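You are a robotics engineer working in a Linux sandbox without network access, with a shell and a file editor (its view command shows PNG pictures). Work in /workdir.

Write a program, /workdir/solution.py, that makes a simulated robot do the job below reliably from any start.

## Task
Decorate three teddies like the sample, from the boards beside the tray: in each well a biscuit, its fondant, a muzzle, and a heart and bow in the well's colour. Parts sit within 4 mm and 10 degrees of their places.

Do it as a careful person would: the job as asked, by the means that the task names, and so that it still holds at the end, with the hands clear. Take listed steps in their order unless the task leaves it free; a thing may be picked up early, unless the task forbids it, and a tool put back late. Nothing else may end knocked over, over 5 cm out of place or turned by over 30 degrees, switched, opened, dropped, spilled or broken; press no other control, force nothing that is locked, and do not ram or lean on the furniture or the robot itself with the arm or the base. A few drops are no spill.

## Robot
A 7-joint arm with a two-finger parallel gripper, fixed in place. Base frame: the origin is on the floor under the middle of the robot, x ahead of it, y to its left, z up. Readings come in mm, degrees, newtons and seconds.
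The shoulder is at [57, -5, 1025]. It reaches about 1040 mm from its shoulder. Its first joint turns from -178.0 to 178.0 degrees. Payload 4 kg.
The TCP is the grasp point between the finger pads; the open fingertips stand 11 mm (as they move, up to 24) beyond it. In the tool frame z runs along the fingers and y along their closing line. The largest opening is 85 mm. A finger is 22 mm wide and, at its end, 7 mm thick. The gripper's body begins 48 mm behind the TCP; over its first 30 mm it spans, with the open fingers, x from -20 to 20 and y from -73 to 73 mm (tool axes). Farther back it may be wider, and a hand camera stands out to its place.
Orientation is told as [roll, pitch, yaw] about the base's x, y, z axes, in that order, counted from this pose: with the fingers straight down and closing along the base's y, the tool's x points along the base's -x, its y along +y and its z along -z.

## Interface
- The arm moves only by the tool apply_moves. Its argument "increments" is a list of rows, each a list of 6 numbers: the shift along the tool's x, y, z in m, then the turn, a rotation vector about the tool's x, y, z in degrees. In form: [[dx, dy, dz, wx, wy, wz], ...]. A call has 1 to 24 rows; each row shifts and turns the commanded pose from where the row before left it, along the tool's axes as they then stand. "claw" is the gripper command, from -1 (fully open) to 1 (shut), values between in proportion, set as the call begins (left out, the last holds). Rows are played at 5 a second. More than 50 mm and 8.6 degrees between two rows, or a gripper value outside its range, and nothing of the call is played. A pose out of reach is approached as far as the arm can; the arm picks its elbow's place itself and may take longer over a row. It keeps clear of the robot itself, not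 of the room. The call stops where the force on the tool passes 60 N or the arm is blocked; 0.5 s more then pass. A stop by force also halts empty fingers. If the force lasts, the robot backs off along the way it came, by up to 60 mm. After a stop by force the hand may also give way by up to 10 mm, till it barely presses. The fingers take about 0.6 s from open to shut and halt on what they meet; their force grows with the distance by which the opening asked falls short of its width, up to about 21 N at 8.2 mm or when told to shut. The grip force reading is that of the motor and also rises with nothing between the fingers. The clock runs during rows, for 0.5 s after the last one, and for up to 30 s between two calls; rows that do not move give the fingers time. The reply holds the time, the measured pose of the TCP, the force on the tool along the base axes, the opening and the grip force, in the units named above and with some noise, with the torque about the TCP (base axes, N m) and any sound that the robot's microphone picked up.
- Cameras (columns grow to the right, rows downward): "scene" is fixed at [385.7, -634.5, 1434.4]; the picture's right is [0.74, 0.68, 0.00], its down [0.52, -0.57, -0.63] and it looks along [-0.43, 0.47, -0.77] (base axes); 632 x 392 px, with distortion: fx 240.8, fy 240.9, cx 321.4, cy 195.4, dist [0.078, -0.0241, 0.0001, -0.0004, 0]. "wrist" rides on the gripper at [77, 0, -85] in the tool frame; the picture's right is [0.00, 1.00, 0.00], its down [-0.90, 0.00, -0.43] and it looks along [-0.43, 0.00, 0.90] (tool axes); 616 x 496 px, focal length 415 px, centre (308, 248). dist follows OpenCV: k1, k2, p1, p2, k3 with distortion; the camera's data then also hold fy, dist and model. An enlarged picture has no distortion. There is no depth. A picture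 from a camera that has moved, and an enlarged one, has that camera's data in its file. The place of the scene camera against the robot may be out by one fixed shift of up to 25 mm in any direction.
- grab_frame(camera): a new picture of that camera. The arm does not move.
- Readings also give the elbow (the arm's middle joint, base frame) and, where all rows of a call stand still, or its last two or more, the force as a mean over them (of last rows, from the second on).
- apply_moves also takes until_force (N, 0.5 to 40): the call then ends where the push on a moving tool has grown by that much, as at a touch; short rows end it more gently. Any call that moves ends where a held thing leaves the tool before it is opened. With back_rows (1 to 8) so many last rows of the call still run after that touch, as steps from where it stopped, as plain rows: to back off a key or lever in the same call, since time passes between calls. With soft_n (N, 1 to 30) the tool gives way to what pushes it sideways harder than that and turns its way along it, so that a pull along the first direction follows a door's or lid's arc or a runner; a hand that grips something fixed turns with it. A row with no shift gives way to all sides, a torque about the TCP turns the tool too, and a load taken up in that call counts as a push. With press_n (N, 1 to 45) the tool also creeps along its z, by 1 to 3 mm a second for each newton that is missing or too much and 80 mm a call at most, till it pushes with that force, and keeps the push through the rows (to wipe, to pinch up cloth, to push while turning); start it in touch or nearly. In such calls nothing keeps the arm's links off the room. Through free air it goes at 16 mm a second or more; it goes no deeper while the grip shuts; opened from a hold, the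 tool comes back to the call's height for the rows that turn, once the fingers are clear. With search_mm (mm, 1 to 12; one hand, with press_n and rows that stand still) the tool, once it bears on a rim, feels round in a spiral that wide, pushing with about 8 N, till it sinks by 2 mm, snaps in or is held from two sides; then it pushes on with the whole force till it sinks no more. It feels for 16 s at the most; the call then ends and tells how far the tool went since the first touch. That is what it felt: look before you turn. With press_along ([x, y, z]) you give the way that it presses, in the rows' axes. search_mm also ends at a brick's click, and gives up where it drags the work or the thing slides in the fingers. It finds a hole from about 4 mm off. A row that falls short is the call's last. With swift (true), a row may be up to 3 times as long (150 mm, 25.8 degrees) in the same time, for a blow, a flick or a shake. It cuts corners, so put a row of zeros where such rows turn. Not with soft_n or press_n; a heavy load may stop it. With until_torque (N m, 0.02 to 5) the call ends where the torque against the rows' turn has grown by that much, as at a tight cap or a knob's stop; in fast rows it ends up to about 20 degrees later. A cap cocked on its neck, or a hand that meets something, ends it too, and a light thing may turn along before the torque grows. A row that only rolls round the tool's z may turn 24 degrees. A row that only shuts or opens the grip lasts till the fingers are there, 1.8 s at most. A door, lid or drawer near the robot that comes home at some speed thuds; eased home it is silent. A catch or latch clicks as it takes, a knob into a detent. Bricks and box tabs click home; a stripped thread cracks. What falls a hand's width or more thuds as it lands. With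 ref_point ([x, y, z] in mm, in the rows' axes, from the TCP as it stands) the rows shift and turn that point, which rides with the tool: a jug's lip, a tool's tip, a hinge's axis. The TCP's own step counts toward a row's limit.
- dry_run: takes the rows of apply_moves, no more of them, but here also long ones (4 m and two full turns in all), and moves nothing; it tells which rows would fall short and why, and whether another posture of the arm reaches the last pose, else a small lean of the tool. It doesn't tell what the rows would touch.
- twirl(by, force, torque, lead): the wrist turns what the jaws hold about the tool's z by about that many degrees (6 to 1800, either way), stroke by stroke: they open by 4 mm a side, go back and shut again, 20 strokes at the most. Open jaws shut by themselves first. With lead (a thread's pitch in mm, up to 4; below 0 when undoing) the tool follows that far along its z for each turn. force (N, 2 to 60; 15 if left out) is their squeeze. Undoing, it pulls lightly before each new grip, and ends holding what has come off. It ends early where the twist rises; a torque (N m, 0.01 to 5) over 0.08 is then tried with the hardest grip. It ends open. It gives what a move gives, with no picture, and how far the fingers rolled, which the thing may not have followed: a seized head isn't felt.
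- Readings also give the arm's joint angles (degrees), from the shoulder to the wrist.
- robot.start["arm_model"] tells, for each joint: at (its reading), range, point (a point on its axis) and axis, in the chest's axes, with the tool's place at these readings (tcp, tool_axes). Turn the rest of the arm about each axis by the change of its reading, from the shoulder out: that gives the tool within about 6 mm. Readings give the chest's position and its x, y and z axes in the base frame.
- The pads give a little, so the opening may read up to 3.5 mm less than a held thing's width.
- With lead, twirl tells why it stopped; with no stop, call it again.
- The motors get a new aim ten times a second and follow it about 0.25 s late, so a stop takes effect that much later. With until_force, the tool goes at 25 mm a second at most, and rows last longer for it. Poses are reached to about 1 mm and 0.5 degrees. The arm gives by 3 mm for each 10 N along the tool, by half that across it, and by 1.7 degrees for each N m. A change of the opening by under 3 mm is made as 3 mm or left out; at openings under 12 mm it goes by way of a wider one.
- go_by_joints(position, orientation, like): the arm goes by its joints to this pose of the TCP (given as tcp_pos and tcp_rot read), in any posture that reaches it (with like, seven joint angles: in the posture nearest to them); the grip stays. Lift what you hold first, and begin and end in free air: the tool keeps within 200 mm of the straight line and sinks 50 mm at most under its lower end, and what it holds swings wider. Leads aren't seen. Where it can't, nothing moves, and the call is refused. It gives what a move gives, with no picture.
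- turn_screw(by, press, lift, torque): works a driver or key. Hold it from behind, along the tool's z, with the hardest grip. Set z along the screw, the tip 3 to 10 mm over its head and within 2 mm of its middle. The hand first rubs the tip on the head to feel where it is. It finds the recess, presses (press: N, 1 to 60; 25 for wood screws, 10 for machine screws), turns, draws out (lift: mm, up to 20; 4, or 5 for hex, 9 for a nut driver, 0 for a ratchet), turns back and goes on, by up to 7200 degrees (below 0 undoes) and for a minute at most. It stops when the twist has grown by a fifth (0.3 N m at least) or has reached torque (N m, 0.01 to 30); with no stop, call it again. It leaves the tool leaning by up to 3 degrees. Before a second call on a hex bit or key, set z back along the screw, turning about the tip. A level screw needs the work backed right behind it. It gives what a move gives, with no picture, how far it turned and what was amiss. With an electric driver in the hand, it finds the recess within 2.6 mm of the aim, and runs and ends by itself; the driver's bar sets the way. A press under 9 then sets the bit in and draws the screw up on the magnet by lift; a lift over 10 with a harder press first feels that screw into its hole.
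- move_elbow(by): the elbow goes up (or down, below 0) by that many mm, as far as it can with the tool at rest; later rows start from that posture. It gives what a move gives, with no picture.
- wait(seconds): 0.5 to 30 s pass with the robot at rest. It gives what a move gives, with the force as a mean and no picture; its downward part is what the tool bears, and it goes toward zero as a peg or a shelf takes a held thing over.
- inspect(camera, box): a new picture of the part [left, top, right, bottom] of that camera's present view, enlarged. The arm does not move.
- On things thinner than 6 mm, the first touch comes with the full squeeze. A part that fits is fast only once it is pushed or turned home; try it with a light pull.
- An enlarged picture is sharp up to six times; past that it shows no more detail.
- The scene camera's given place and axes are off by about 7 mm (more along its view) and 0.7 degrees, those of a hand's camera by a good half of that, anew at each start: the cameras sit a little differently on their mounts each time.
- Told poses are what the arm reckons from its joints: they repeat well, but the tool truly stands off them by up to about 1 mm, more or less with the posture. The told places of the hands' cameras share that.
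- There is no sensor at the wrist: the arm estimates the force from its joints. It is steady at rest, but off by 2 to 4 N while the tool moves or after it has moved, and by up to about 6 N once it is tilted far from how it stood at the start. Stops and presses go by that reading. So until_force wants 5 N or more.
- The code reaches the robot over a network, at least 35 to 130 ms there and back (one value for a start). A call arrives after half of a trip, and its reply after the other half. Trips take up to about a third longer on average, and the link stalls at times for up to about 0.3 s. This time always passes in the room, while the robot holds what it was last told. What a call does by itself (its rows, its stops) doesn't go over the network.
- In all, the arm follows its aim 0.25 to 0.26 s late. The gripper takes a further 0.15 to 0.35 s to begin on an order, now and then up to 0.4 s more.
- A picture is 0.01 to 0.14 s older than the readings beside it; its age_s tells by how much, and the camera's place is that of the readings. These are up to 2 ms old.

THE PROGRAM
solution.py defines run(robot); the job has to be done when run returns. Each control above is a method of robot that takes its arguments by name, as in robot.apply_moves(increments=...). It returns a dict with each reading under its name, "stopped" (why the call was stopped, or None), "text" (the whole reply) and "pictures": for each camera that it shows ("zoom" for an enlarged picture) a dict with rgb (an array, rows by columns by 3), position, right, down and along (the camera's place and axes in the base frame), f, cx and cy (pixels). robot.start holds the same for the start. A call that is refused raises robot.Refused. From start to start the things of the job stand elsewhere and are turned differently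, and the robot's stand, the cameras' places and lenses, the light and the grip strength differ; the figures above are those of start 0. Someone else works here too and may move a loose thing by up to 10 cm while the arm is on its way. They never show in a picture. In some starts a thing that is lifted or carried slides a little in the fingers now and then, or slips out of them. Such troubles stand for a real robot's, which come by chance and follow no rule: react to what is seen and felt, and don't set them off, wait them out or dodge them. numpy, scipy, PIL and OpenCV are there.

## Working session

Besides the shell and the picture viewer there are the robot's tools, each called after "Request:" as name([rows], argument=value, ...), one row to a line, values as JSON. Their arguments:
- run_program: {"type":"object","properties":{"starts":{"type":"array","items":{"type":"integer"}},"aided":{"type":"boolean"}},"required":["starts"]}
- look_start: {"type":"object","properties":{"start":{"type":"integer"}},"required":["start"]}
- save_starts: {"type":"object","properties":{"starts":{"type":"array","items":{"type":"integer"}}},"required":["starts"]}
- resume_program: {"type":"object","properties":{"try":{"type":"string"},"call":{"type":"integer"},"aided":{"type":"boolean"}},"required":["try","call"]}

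Start 0 reads:
clock: 0.0
tcp_pos: [464.4, 74.4, 1027.4]
tcp_rot: [0.0, 0.0, 0.0]
ft_force: [0.0, 0.0, 0.0]
ft_torque: [0.0, 0.0, 0.0]
width: 85.3
gripper_force: 0.1
joint angles: [-31.8, 27.4, -64.0, 90.6, 25.1, 77.8, 145.0]
elbow: [215.7, -107.0, 1400.8]
chest position: [-0.1, -0.1, 1024.9]
chest axes: [[1.0, 0.0004, 0.0], [-0.0004, 1.0, 0.0], [0.0, 0.0, 1.0]]
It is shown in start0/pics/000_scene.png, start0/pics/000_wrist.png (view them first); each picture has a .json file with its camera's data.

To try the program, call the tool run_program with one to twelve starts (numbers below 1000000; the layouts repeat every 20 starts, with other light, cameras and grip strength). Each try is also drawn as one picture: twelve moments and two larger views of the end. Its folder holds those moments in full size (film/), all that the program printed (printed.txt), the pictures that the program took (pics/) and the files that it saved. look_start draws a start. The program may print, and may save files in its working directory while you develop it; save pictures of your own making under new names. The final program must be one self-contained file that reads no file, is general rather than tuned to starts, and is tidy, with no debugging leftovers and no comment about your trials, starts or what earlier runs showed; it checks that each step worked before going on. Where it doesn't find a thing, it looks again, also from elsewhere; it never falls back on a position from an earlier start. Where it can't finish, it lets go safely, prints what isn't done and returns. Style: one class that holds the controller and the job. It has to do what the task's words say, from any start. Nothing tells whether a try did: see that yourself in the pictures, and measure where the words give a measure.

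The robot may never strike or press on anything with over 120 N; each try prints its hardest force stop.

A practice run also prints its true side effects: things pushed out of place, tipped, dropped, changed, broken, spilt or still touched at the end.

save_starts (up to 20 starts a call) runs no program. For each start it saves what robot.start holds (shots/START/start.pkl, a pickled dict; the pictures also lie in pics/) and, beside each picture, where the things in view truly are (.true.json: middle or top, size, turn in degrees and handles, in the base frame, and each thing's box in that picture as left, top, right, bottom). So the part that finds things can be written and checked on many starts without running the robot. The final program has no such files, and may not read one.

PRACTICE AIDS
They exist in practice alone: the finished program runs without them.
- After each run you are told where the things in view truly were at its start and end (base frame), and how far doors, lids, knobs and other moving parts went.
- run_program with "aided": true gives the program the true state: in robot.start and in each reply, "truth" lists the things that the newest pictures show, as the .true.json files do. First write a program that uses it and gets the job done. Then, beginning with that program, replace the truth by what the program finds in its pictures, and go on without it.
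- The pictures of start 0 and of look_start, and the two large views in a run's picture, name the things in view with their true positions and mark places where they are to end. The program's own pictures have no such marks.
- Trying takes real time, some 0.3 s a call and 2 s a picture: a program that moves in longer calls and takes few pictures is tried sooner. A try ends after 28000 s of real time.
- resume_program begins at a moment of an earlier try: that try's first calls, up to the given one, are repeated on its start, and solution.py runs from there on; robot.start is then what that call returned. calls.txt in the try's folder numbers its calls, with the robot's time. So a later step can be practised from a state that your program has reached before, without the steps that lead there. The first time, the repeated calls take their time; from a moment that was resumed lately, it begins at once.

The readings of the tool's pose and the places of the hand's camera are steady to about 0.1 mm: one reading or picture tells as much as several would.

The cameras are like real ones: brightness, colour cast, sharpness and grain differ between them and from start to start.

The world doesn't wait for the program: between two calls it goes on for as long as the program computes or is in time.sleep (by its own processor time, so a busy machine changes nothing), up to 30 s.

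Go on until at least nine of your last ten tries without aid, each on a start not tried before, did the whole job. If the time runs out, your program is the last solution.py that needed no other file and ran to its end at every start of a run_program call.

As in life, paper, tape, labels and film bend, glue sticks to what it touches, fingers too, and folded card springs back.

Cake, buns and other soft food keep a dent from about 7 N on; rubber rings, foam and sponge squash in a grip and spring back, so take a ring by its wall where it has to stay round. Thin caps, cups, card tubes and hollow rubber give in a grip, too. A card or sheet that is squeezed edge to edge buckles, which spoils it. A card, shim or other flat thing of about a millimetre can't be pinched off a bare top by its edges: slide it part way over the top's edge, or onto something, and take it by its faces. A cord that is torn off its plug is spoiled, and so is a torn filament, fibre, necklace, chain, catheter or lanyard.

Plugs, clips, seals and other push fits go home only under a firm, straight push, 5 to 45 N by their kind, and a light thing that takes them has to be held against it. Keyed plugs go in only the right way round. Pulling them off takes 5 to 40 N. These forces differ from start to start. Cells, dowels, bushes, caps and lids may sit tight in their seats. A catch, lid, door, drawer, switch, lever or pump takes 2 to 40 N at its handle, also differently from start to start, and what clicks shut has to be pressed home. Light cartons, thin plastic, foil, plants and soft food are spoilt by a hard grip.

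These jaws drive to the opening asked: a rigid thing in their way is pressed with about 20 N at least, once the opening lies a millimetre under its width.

```bash
cd /workdir; ls -laR . | head -50; cat start0/pics/*.json; nproc; free -g; python3 -c "import numpy, scipy, cv2, PIL; print(numpy.__version__, scipy.__version__, cv2.__version__, PIL.__version__)"
```

```text
.:
total 16
drwxr-xr-x  4 agent agent 4096 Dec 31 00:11 .
drwxr-xr-x 22 root  root  4096 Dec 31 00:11 ..
drwxr-xr-x  2 agent agent 4096 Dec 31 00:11 pics
drwxr-xr-x  3 agent agent 4096 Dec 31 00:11 start0

./pics:
total 8
drwxr-xr-x 2 agent agent 4096 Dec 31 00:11 .
drwxr-xr-x 4 agent agent 4096 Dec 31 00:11 ..

./start0:
total 12
drwxr-xr-x 3 agent agent 4096 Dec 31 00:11 .
drwxr-xr-x 4 agent agent 4096 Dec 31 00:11 ..
drwxr-xr-x 2 agent agent 4096 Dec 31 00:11 pics

./start0/pics:
total 760
drwxr-xr-x 2 agent agent   4096 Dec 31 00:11 .
drwxr-xr-x 3 agent agent   4096 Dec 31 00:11 ..
-rw-r--r-- 1 agent agent    273 Jan  1  1970 000_scene.json
-rw-r--r-- 1 agent agent 331285 Jan  1  1970 000_scene.png
-rw-r--r-- 1 agent agent    193 Jan  1  1970 000_wrist.json
-rw-r--r-- 1 agent agent 428351 Jan  1  1970 000_wrist.png
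{"position": [385.7, -634.5, 1434.4], "right": [0.7355, 0.6775, 0.0], "down": [0.524, -0.5689, -0.6338], "along": [-0.4294, 0.4662, -0.7735], "f": 240.8, "cx": 321.4, "cy": 195.4, "fy": 240.9, "dist": [0.078, -0.0241, 0.0001, -0.0004, 0], "model": "radial", "age_s": 0.097}{"position": [387.4, 74.9, 1111.9], "right": [-0.0011, 1.0, -0.001], "down": [0.9025, 0.0015, 0.4309], "along": [0.4309, -0.0004, -0.9025], "f": 415.2, "cx": 308.0, "cy": 248.0, "age_s": 0.106}2
               total        used        free      shared  buff/cache   available
Mem:               3           0           3           0           0           3
Swap:              0           0           0
2.3.5 1.16.1 4.12.0 12.3.0
```

View /workdir/start0/pics/000_scene.png

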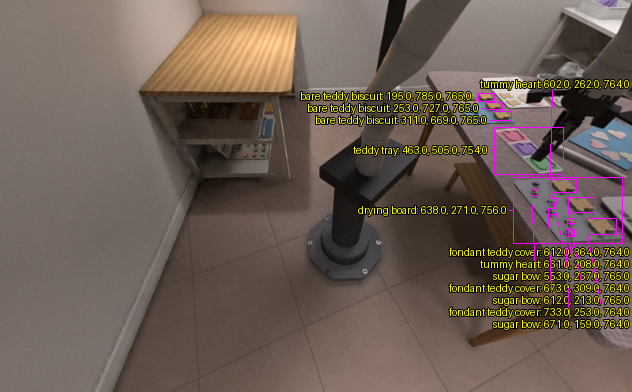

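View /workdir/start0/pics/000_wrist.png

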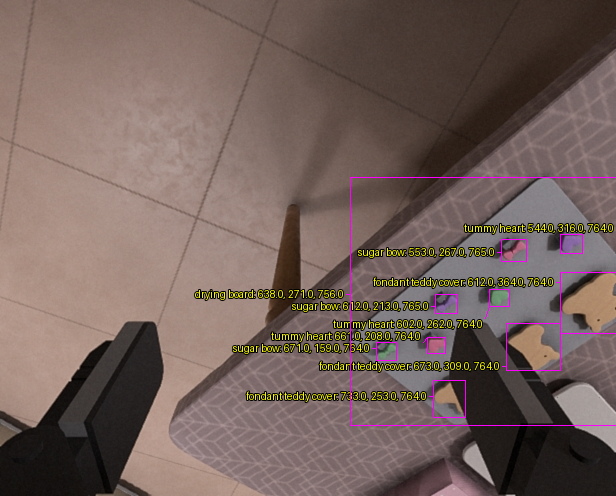

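Request:
save_starts(starts=[0,1,2,3,4,5,6,7,8,9,10,11,12,13,14,15,16,17,18,19])

```text
shots/0: start.pkl, pics/000_scene.true.json, pics/000_wrist.true.json
shots/1: start.pkl, pics/000_scene.true.json, pics/000_wrist.true.json
shots/2: start.pkl, pics/000_scene.true.json, pics/000_wrist.true.json
shots/3: start.pkl, pics/000_scene.true.json, pics/000_wrist.true.json
shots/4: start.pkl, pics/000_scene.true.json, pics/000_wrist.true.json
shots/5: start.pkl, pics/000_scene.true.json, pics/000_wrist.true.json
shots/6: start.pkl, pics/000_scene.true.json, pics/000_wrist.true.json
shots/7: start.pkl, pics/000_scene.true.json, pics/000_wrist.true.json
shots/8: start.pkl, pics/000_scene.true.json, pics/000_wrist.true.json
shots/9: start.pkl, pics/000_scene.true.json, pics/000_wrist.true.json
shots/10: start.pkl, pics/000_scene.true.json, pics/000_wrist.true.json
shots/11: start.pkl, pics/000_scene.true.json, pics/000_wrist.true.json
shots/12: start.pkl, pics/000_scene.true.json, pics/000_wrist.true.json
shots/13: start.pkl, pics/000_scene.true.json, pics/000_wrist.true.json
shots/14: start.pkl, pics/000_scene.true.json, pics/000_wrist.true.json
shots/15: start.pkl, pics/000_scene.true.json, pics/000_wrist.true.json
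shots/16: start.pkl, pics/000_scene.true.json, pics/000_wrist.true.json
shots/17: start.pkl, pics/000_scene.true.json, pics/000_wrist.true.json
shots/18: start.pkl, pics/000_scene.true.json, pics/000_wrist.true.json
shots/19: start.pkl, pics/000_scene.true.json, pics/000_wrist.true.json
```

Request:
look_start(start=1)

```text
clock: 0.0
tcp_pos: [246.4, 388.3, 1040.8]
tcp_rot: [0.0, 0.0, 0.0]
ft_force: [0.0, 0.0, 0.0]
ft_torque: [0.0, 0.0, 0.0]
width: 85.2
gripper_force: 0.1
joint angles: [62.8, 17.4, -1.9, 86.6, 0.6, 76.0, 115.3]
elbow: [122.1, 109.9, 1426.2]
chest position: [0.1, 0.0, 1024.7]
chest axes: [[1.0, 0.0, 0.0], [0.0, 1.0, 0.0], [0.0, 0.0, 1.0]]
pictures: runs/002_start1/pics/000_scene.png, runs/002_start1/pics/000_wrist.png
```

```bash
cd /workdir; ls -R shots/0; cat shots/0/pics/*.true.json; python3 -c "
import pickle
d=pickle.load(open('shots/0/start.pkl','rb'))
for k,v in d.items():
    if k!='pictures': print(k,v)
for k,v in d['pictures'].items(): print(k,{a:(b if a!='rgb' else b.shape) for a,b in v.items()})
"
```

```text
shots/0:
pics
start.pkl

shots/0/pics:
000_scene.json
000_scene.png
000_scene.true.json
000_wrist.json
000_wrist.png
000_wrist.true.json
{"time_s": 0.0, "things": [{"name": "teddy tray", "centre": [463.0, 505.0, 754.0], "size": [270.0, 100.0, 9.0], "yaw": -38.0, "tilt": 0, "foot_top_z": [750.0, 759.0], "box": [494, 127, 563, 174]}, {"name": "bare teddy biscuit", "centre": [195.0, 785.0, 765.0], "size": [60.0, 60.0, 6.0], "yaw": -45.0, "tilt": 0, "foot_top_z": [762.0, 768.0], "box": [478, 93, 494, 101]}, {"name": "fondant teddy cover", "centre": [612.0, 364.0, 764.0], "size": [58.0, 58.0, 4.0], "yaw": -43.0, "tilt": 0, "foot_top_z": [762.0, 766.0], "box": [551, 179, 576, 192]}, {"name": "tummy heart", "centre": [661.0, 208.0, 764.0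], "size": [19.0, 17.0, 4.0], "yaw": -43.0, "tilt": 0, "foot_top_z": [762.0, 766.0], "box": [567, 218, 575, 223]}, {"name": "sugar bow", "centre": [553.0, 267.0, 765.0], "size": [21.0, 10.0, 5.0], "yaw": -43.0, "tilt": 0, "foot_top_z": [762.0, 767.0], "box": [531, 189, 539, 195]}, {"name": "bare teddy biscuit", "centre": [253.0, 727.0, 765.0], "size": [60.0, 60.0, 6.0], "yaw": -45.0, "tilt": 0, "foot_top_z": [762.0, 768.0], "box": [485, 102, 502, 109]}, {"name": "fondant teddy cover", "centre": [673.0, 309.0, 764.0], "size": [58.0, 58.0, 4.0], "yaw": -43.0, "tilt": 0, "foot_top_z": [762.0, 765.0], "box": [568, 197, 595, 212]}, {"name": "tummy heart", "centre": [544.0, 316.0, 764.0], "size": [19.0, 17.0, 4.0], "yaw": -43.0, "tilt": 0, "foot_top_z": [762.0, 767.0]}, {"name": "sugar bow", "centre": [612.0, 213.0, 765.0], "size": [21.0, 10.0, 5.0], "yaw": -43.0, "tilt": 0, "foot_top_z": [762.0, 767.0], "box": [548, 208, 555, 214]}, {"name": "bare teddy biscuit", "centre": [311.0, 669.0, 765.0], "size": [60.0, 60.0, 6.0], "yaw": -45.0, "tilt": 0, "foot_top_z": [762.0, 768.0], "box": [493, 111, 511, 120]}, {"name": "fondant teddy cover", "centre": [733.0, 253.0, 764.0], "size": [58.0, 58.0, 4.0], "yaw": -43.0, "tilt": 0, "foot_top_z": [762.0, 765.0], "box": [587, 218, 616, 234]}, {"name": "tummy heart", "centre": [602.0, 262.0, 764.0], "size": [19.0, 17.0, 4.0], "yaw": -43.0, "tilt": 0, "foot_top_z": [762.0, 767.0], "box": [549, 198, 556, 203]}, {"name": "sugar bow", "centre": [671.0, 159.0, 764.0], "size": [21.0, 10.0, 5.0], "yaw": -43.0, "tilt": 0, "foot_top_z": [762.0, 767.0], "box": [565, 229, 574, 236]}, {"name": "drying board", "centre": [638.0, 271.0, 756.0], "size": [250.0, 190.0, 12.0], "yaw": -43.0, "tilt": 0, "foot_top_z": [750.0, 762.0], "box": [513, 177, 622, 243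]}]}{"time_s": 0.0, "things": [{"name": "teddy tray", "centre": [463.0, 505.0, 754.0], "size": [270.0, 100.0, 9.0], "yaw": -38.0, "tilt": 0, "foot_top_z": [750.0, 759.0]}, {"name": "bare teddy biscuit", "centre": [195.0, 785.0, 765.0], "size": [60.0, 60.0, 6.0], "yaw": -45.0, "tilt": 0, "foot_top_z": [762.0, 768.0]}, {"name": "fondant teddy cover", "centre": [612.0, 364.0, 764.0], "size": [58.0, 58.0, 4.0], "yaw": -43.0, "tilt": 0, "foot_top_z": [762.0, 766.0], "box": [560, 272, 616, 333]}, {"name": "tummy heart", "centre": [661.0, 208.0, 764.0], "size": [19.0, 17.0, 4.0], "yaw": -43.0, "tilt": 0, "foot_top_z": [762.0, 766.0], "box": [427, 337, 445, 353]}, {"name": "sugar bow", "centre": [553.0, 267.0, 765.0], "size": [21.0, 10.0, 5.0], "yaw": -43.0, "tilt": 0, "foot_top_z": [762.0, 767.0], "box": [501, 239, 526, 261]}, {"name": "bare teddy biscuit", "centre": [253.0, 727.0, 765.0], "size": [60.0, 60.0, 6.0], "yaw": -45.0, "tilt": 0, "foot_top_z": [762.0, 768.0]}, {"name": "fondant teddy cover", "centre": [673.0, 309.0, 764.0], "size": [58.0, 58.0, 4.0], "yaw": -43.0, "tilt": 0, "foot_top_z": [762.0, 765.0], "box": [506, 323, 560, 370]}, {"name": "tummy heart", "centre": [544.0, 316.0, 764.0], "size": [19.0, 17.0, 4.0], "yaw": -43.0, "tilt": 0, "foot_top_z": [762.0, 767.0], "box": [560, 234, 582, 253]}, {"name": "sugar bow", "centre": [612.0, 213.0, 765.0], "size": [21.0, 10.0, 5.0], "yaw": -43.0, "tilt": 0, "foot_top_z": [762.0, 767.0], "box": [435, 294, 457, 313]}, {"name": "bare teddy biscuit", "centre": [311.0, 669.0, 765.0], "size": [60.0, 60.0, 6.0], "yaw": -45.0, "tilt": 0, "foot_top_z": [762.0, 768.0]}, {"name": "fondant teddy cover", "centre": [733.0, 253.0, 764.0], "size": [58.0, 58.0, 4.0], "yaw": -43.0, "tilt": 0, "foot_top_z": [762.0, 765.0], "box": [433, 380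, 465, 417]}, {"name": "tummy heart", "centre": [602.0, 262.0, 764.0], "size": [19.0, 17.0, 4.0], "yaw": -43.0, "tilt": 0, "foot_top_z": [762.0, 767.0], "box": [489, 289, 509, 306]}, {"name": "sugar bow", "centre": [671.0, 159.0, 764.0], "size": [21.0, 10.0, 5.0], "yaw": -43.0, "tilt": 0, "foot_top_z": [762.0, 767.0], "box": [376, 342, 396, 360]}, {"name": "drying board", "centre": [638.0, 271.0, 756.0], "size": [250.0, 190.0, 12.0], "yaw": -43.0, "tilt": 0, "foot_top_z": [750.0, 762.0], "box": [350, 177, 616, 425]}]}stopped None
text clock: 0.0
tcp_pos: [464.4, 74.4, 1027.4]
tcp_rot: [0.0, 0.0, 0.0]
ft_force: [0.0, 0.0, 0.0]
ft_torque: [0.0, 0.0, 0.0]
width: 85.3
gripper_force: 0.1
joint angles: [-31.8, 27.4, -64.0, 90.6, 25.1, 77.8, 145.0]
elbow: [215.7, -107.0, 1400.8]
chest position: [-0.1, -0.1, 1024.9]
chest axes: [[1.0, 0.0004, 0.0], [-0.0004, 1.0, 0.0], [0.0, 0.0, 1.0]]
clock 0.0
tcp_pos [464.4, 74.4, 1027.4]
tcp_rot [0.0, 0.0, 0.0]
ft_force [0.0, 0.0, 0.0]
ft_torque [0.0, 0.0, 0.0]
width 85.3
gripper_force 0.1
joint angles [-31.8, 27.4, -64.0, 90.6, 25.1, 77.8, 145.0]
elbow [215.7, -107.0, 1400.8]
chest position [-0.1, -0.1, 1024.9]
chest axes [[1.0, 0.0004, 0.0], [-0.0004, 1.0, 0.0], [0.0, 0.0, 1.0]]
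arm_model {'at': [-31.83, 27.45, -63.98, 90.62, 25.12, 77.78, 145.0], 'range': [[-175.0, 175.0], [-126.0, 126.0], [-175.0, 175.0], [2.0, 145.0], [-175.0, 175.0], [-117.0, 117.0], [-175.0, 175.0]], 'point': [[60.0, 0.0, -128.4], [57.2, -4.6, 0.0], [136.2, -61.1, 186.7], [215.7, -107.2, 376.0], [379.7, 14.7, 334.5], [464.4, 74.3, 312.1], [464.4, 74.3, 144.7]], 'axis': [[0.0, 0.0, 1.0], [0.5274, 0.8496, 0.0], [-0.3916, 0.2431, -0.8874], [-0.4462, 0.7933, 0.4143], [-0.8004, -0.5608, 0.2117], [-0.5739, 0.8189, -0.0007], [-0.0003, 0.0006, 1.0]], 'slides': [False, False, False, False, False, False, False], 'tcp': [464.4, 74.2, 2.6], 'tool_axes': [[-1.0, -0.0004, -0.0003], [-0.0004, 1.0, -0.0006], [0.0003, -0.0006, -1.0]]}
scene {'position': array([ 385.7, -634.5, 1434.4]), 'right': array([0.7355, 0.6775, 0.    ]), 'down': array([ 0.524 , -0.5689, -0.6338]), 'along': array([-0.4294,  0.4662, -0.7735]), 'f': 240.8, 'cx': 321.4, 'cy': 195.4, 'fy': 240.9, 'dist': array([ 0.078 , -0.0241,  0.0001, -0.0004,  0.    ]), 'model': 'radial', 'age_s': 0.097, 'rgb': (392, 632, 3)}
wrist {'position': array([ 387.4,   74.9, 1111.9]), 'right': array([-0.0011,  1.    , -0.001 ]), 'down': array([0.9025, 0.0015, 0.4309]), 'along': array([ 4.309e-01, -4.000e-04, -9.025e-01]), 'f': 415.2, 'cx': 308.0, 'cy': 248.0, 'age_s': 0.106, 'rgb': (496, 616, 3)}
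```

View /workdir/runs/002_start1/pics/000_scene.png

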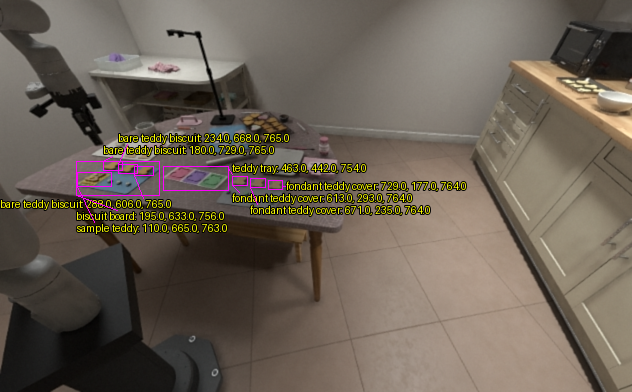

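View /workdir/runs/002_start1/pics/000_wrist.png

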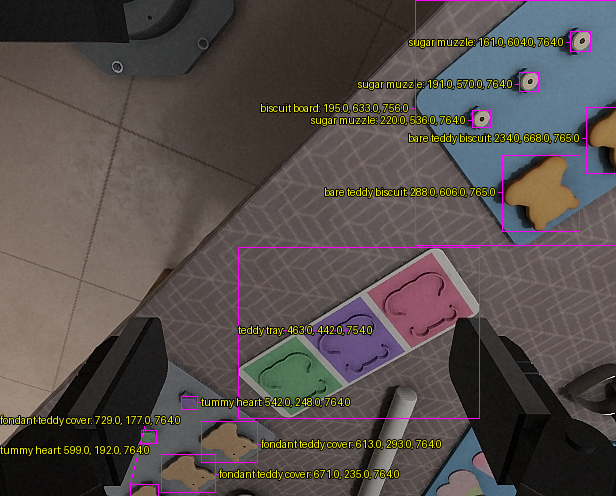

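```bash
cd /workdir; cat > summ.py <<'E'
import pickle, json, numpy as np
from PIL import Image
for s in range(20):
    d=pickle.load(open(f'shots/{s}/start.pkl','rb'))
    th={}
    for c in ['scene','wrist']:
        for t in json.load(open(f'shots/{s}/pics/000_{c}.true.json'))['things']:
            th[(t['name'],tuple(t['centre']))]=t
    print('---',s,d['tcp_pos'],d['tcp_rot'],d['joint angles'],'chest',d['chest position'],'scene',d['pictures']['scene']['position'],d['pictures']['scene']['f'],d['pictures']['scene']['rgb'].shape,d['pictures']['wrist']['f'],d['pictures']['wrist']['rgb'].shape, d['pictures']['wrist'].get('dist'))
    for k in sorted(th):
        t=th[k]
        if 'board' in k[0] or 'tray' in k[0] or 'sample' in k[0]: print('   ',t['name'],t['centre'],t['size'],t['yaw'],t['foot_top_z'])
for c in ['scene','wrist']:
  for h in range(2):
    ims=[Image.fromarray(pickle.load(open(f'shots/{s}/start.pkl','rb'))['pictures'][c]['rgb']) for s in range(h*10,h*10+10)]
    W,H=max(i.size[0] for i in ims),max(i.size[1] for i in ims)
    M=Image.new('RGB',(W*3,H*4))
    for i,im in enumerate(ims): M.paste(im,((i%3)*W,(i//3)*H))
    M.save(f'pics/m_{c}{h}.png')
E
python3 summ.py
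```

```text
--- 0 [464.4, 74.4, 1027.4] [0.0, 0.0, 0.0] [-31.8, 27.4, -64.0, 90.6, 25.1, 77.8, 145.0] chest [-0.1, -0.1, 1024.9] scene [ 385.7 -634.5 1434.4] 240.8 (392, 632, 3) 415.2 (496, 616, 3) None
    drying board [638.0, 271.0, 756.0] [250.0, 190.0, 12.0] -43.0 [750.0, 762.0]
    teddy tray [463.0, 505.0, 754.0] [270.0, 100.0, 9.0] -38.0 [750.0, 759.0]
--- 1 [246.4, 388.3, 1040.8] [0.0, 0.0, 0.0] [62.8, 17.4, -1.9, 86.6, 0.6, 76.0, 115.3] chest [0.1, 0.0, 1024.7] scene [ 414.3 -629.7 1438. ] 244.9 (392, 632, 3) 415.2 (496, 616, 3) None
    biscuit board [195.0, 633.0, 756.0] [250.0, 190.0, 12.0] -49.0 [750.0, 762.0]
    sample teddy [110.0, 665.0, 763.0] [74.0, 88.0, 16.0] -49.0 [755.0, 771.0]
    teddy tray [463.0, 442.0, 754.0] [270.0, 100.0, 9.0] -53.0 [750.0, 759.0]
--- 2 [366.2, 277.3, 1034.0] [0.0, 0.0, 0.0] [35.1, 15.7, -9.1, 90.5, 2.6, 74.0, 135.4] chest [-0.2, -0.1, 1024.7] scene [ 417.1 -634.  1436.5] 232.9 (392, 632, 3) 415.2 (496, 616, 3) None
    biscuit board [233.0, 519.0, 756.0] [250.0, 190.0, 12.0] -39.0 [750.0, 762.0]
    sample teddy [144.0, 537.0, 763.0] [74.0, 88.0, 16.0] -39.0 [755.0, 771.0]
    teddy tray [465.0, 310.0, 754.0] [270.0, 100.0, 9.0] -55.0 [750.0, 759.0]
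--- 3 [372.2, 269.9, 1082.0] [-0.1, 0.0, 0.0] [32.8, 14.4, -10.4, 83.4, 2.6, 82.5, 136.7] chest [-0.1, -0.2, 1024.8] scene [ 394.6 -620.7 1285.5] 305.4 (392, 632, 3) 415.2 (496, 616, 3) None
    drying board [584.0, 173.0, 756.0] [250.0, 190.0, 12.0] -39.0 [750.0, 762.0]
    teddy tray [389.0, 408.0, 754.0] [270.0, 100.0, 9.0] -47.0 [750.0, 759.0]
--- 4 [287.8, 359.2, 988.3] [0.0, -0.1, 0.0] [55.9, 19.0, -2.1, 94.4, 0.8, 66.5, 121.7] chest [-0.1, -0.1, 1024.6] scene [ 232.6  651.3 1429.3] 245.1 (392, 632, 3) 415.2 (496, 616, 3) None
    teddy tray [407.0, 410.0, 754.0] [270.0, 100.0, 9.0] -35.0 [750.0, 759.0]
--- 5 [448.5, 98.9, 1068.0] [-0.1, 0.1, 0.1] [-30.0, 24.5, -66.1, 86.4, 22.5, 83.7, 143.4] chest [0.2, 0.0, 1024.5] scene [ 234.2  634.6 1274.3] 216.0 (392, 632, 3) 415.2 (496, 616, 3) None
    teddy tray [536.0, 328.0, 754.0] [270.0, 100.0, 9.0] -48.0 [750.0, 759.0]
--- 6 [323.9, 326.3, 1065.0] [0.0, 0.0, 0.0] [49.3, 15.3, -2.1, 85.1, 0.5, 79.6, 128.6] chest [-0.1, 0.0, 1024.8] scene [ 217.8  632.9 1271.7] 211.2 (392, 632, 3) 415.2 (496, 616, 3) None
    biscuit board [216.0, 620.0, 756.0] [250.0, 190.0, 12.0] -45.0 [750.0, 762.0]
    teddy tray [438.0, 437.0, 754.0] [270.0, 100.0, 9.0] -48.0 [750.0, 759.0]
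--- 7 [189.5, 428.9, 1052.8] [-0.1, 0.1, 0.1] [72.8, 19.4, -0.2, 81.4, 0.0, 79.2, 107.0] chest [0.1, 0.1, 1024.9] scene [ 234.8  644.5 1430.8] 259.1 (392, 632, 3) 415.2 (496, 616, 3) None
    biscuit board [285.0, 543.0, 756.0] [250.0, 190.0, 12.0] -49.0 [750.0, 762.0]
    sample teddy [200.0, 575.0, 763.0] [74.0, 88.0, 16.0] -49.0 [755.0, 771.0]
    teddy tray [525.0, 380.0, 754.0] [270.0, 100.0, 9.0] -44.0 [750.0, 759.0]
--- 8 [438.1, 140.2, 1084.2] [0.0, 0.0, 0.0] [-23.1, 23.7, -65.1, 83.6, 21.5, 86.2, 138.4] chest [-0.1, -0.0, 1024.7] scene [  63.9 -620.5 1294.3] 265.1 (392, 632, 3) 415.2 (496, 616, 3) None
    teddy tray [552.0, 323.0, 754.0] [270.0, 100.0, 9.0] -58.0 [750.0, 759.0]
--- 9 [354.2, 293.3, 1087.4] [0.1, 0.0, 0.0] [42.7, 14.2, -2.6, 82.3, 0.6, 83.4, 134.7] chest [-0.1, -0.1, 1024.7] scene [ 413.8 -470.3 1294.7] 238.1 (392, 632, 3) 415.2 (496, 616, 3) None
    teddy tray [438.0, 395.0, 754.0] [270.0, 100.0, 9.0] -47.0 [750.0, 759.0]
--- 10 [283.9, 361.6, 1081.0] [0.1, 0.1, 0.1] [59.0, 15.6, 1.4, 81.7, -0.5, 82.7, 122.6] chest [0.2, -0.1, 1024.9] scene [ 413.8 -477.  1280.4] 277.1 (392, 632, 3) 415.2 (496, 616, 3) None
    teddy tray [446.0, 383.0, 754.0] [270.0, 100.0, 9.0] -43.0 [750.0, 759.0]
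--- 11 [450.1, 272.5, 1042.3] [0.0, 0.0, 0.0] [25.8, 24.2, -14.0, 77.1, 5.8, 79.3, 140.3] chest [-0.2, -0.1, 1024.8] scene [ 216.5 -623.9 1439.9] 255.0 (392, 632, 3) 415.2 (496, 616, 3) None
    drying board [596.0, 94.0, 756.0] [250.0, 190.0, 12.0] -44.0 [750.0, 762.0]
    teddy tray [445.0, 336.0, 754.0] [270.0, 100.0, 9.0] -46.0 [750.0, 759.0]
--- 12 [426.5, 171.8, 1067.2] [0.0, 0.0, 0.2] [0.3, 16.0, -32.9, 86.6, 8.7, 80.0, 146.5] chest [0.0, 0.2, 1024.8] scene [ 213.4  633.4 1432.1] 224.3 (392, 632, 3) 415.2 (496, 616, 3) None
    teddy tray [447.0, 411.0, 754.0] [270.0, 100.0, 9.0] -44.0 [750.0, 759.0]
--- 13 [101.6, 448.2, 1064.1] [0.0, 0.0, 0.1] [88.5, 19.2, 5.8, 79.7, -2.0, 81.2, 97.3] chest [0.1, -0.1, 1024.9] scene [ 215.1 -623.6 1280.5] 241.7 (392, 632, 3) 415.2 (496, 616, 3) None
    biscuit board [250.0, 573.0, 756.0] [250.0, 190.0, 12.0] -48.0 [750.0, 762.0]
    sample teddy [165.0, 604.0, 763.0] [74.0, 88.0, 16.0] -48.0 [755.0, 771.0]
    teddy tray [479.0, 391.0, 754.0] [270.0, 100.0, 9.0] -39.0 [750.0, 759.0]
--- 14 [417.7, 257.7, 1094.1] [-0.1, 0.0, 0.0] [26.7, 18.3, -13.1, 76.1, 4.2, 86.1, 140.6] chest [0.0, 0.1, 1024.9] scene [ 213.7 -623.5 1281. ] 266.8 (392, 632, 3) 415.2 (496, 616, 3) None
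    drying board [668.0, 157.0, 756.0] [250.0, 190.0, 12.0] -41.0 [750.0, 762.0]
    teddy tray [469.0, 395.0, 754.0] [270.0, 100.0, 9.0] -62.0 [750.0, 759.0]
--- 15 [163.2, 438.5, 1046.4] [-0.1, 0.1, 0.1] [75.8, 19.9, -1.1, 82.0, 0.3, 78.2, 103.2] chest [-0.1, 0.0, 1024.7] scene [ 229.5  501.2 1428.3] 261.5 (392, 632, 3) 415.2 (496, 616, 3) None
    teddy tray [430.0, 360.0, 754.0] [270.0, 100.0, 9.0] -45.0 [750.0, 759.0]
--- 16 [350.9, 296.8, 1070.6] [-0.1, 0.0, 0.2] [42.9, 14.7, -3.3, 84.9, 0.8, 80.5, 134.0] chest [-0.1, -0.0, 1024.8] scene [ 233.3  504.1 1429.9] 262.9 (392, 632, 3) 415.2 (496, 616, 3) None
    teddy tray [459.0, 406.0, 754.0] [270.0, 100.0, 9.0] -49.0 [750.0, 759.0]
--- 17 [471.3, 270.8, 1022.7] [0.0, 0.0, 0.1] [23.3, 27.3, -16.2, 76.2, 7.5, 77.5, 140.7] chest [-0.1, 0.0, 1024.9] scene [ 237.8  649.8 1272.1] 211.2 (392, 632, 3) 415.2 (496, 616, 3) None
    teddy tray [480.0, 474.0, 754.0] [270.0, 100.0, 9.0] -48.0 [750.0, 759.0]
--- 18 [543.4, 1.1, 1016.4] [0.0, -0.1, 0.0] [-37.5, 48.4, -82.2, 78.0, 47.9, 92.2, 141.5] chest [-0.1, -0.0, 1024.8] scene [ 389.9  636.1 1271.7] 212.6 (392, 632, 3) 415.2 (496, 616, 3) None
    teddy tray [497.0, 394.0, 754.0] [270.0, 100.0, 9.0] -48.0 [750.0, 759.0]
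--- 19 [294.8, 323.3, 1079.6] [0.0, 0.0, 0.0] [54.6, 12.1, 1.0, 86.4, -0.2, 81.4, 126.4] chest [-0.1, -0.0, 1024.8] scene [ 418.3 -628.8 1282.2] 246.4 (392, 632, 3) 415.2 (496, 616, 3) None
    biscuit board [220.0, 537.0, 756.0] [250.0, 190.0, 12.0] -39.0 [750.0, 762.0]
    sample teddy [131.0, 554.0, 763.0] [74.0, 88.0, 16.0] -39.0 [755.0, 771.0]
    teddy tray [473.0, 365.0, 754.0] [270.0, 100.0, 9.0] -41.0 [750.0, 759.0]
```

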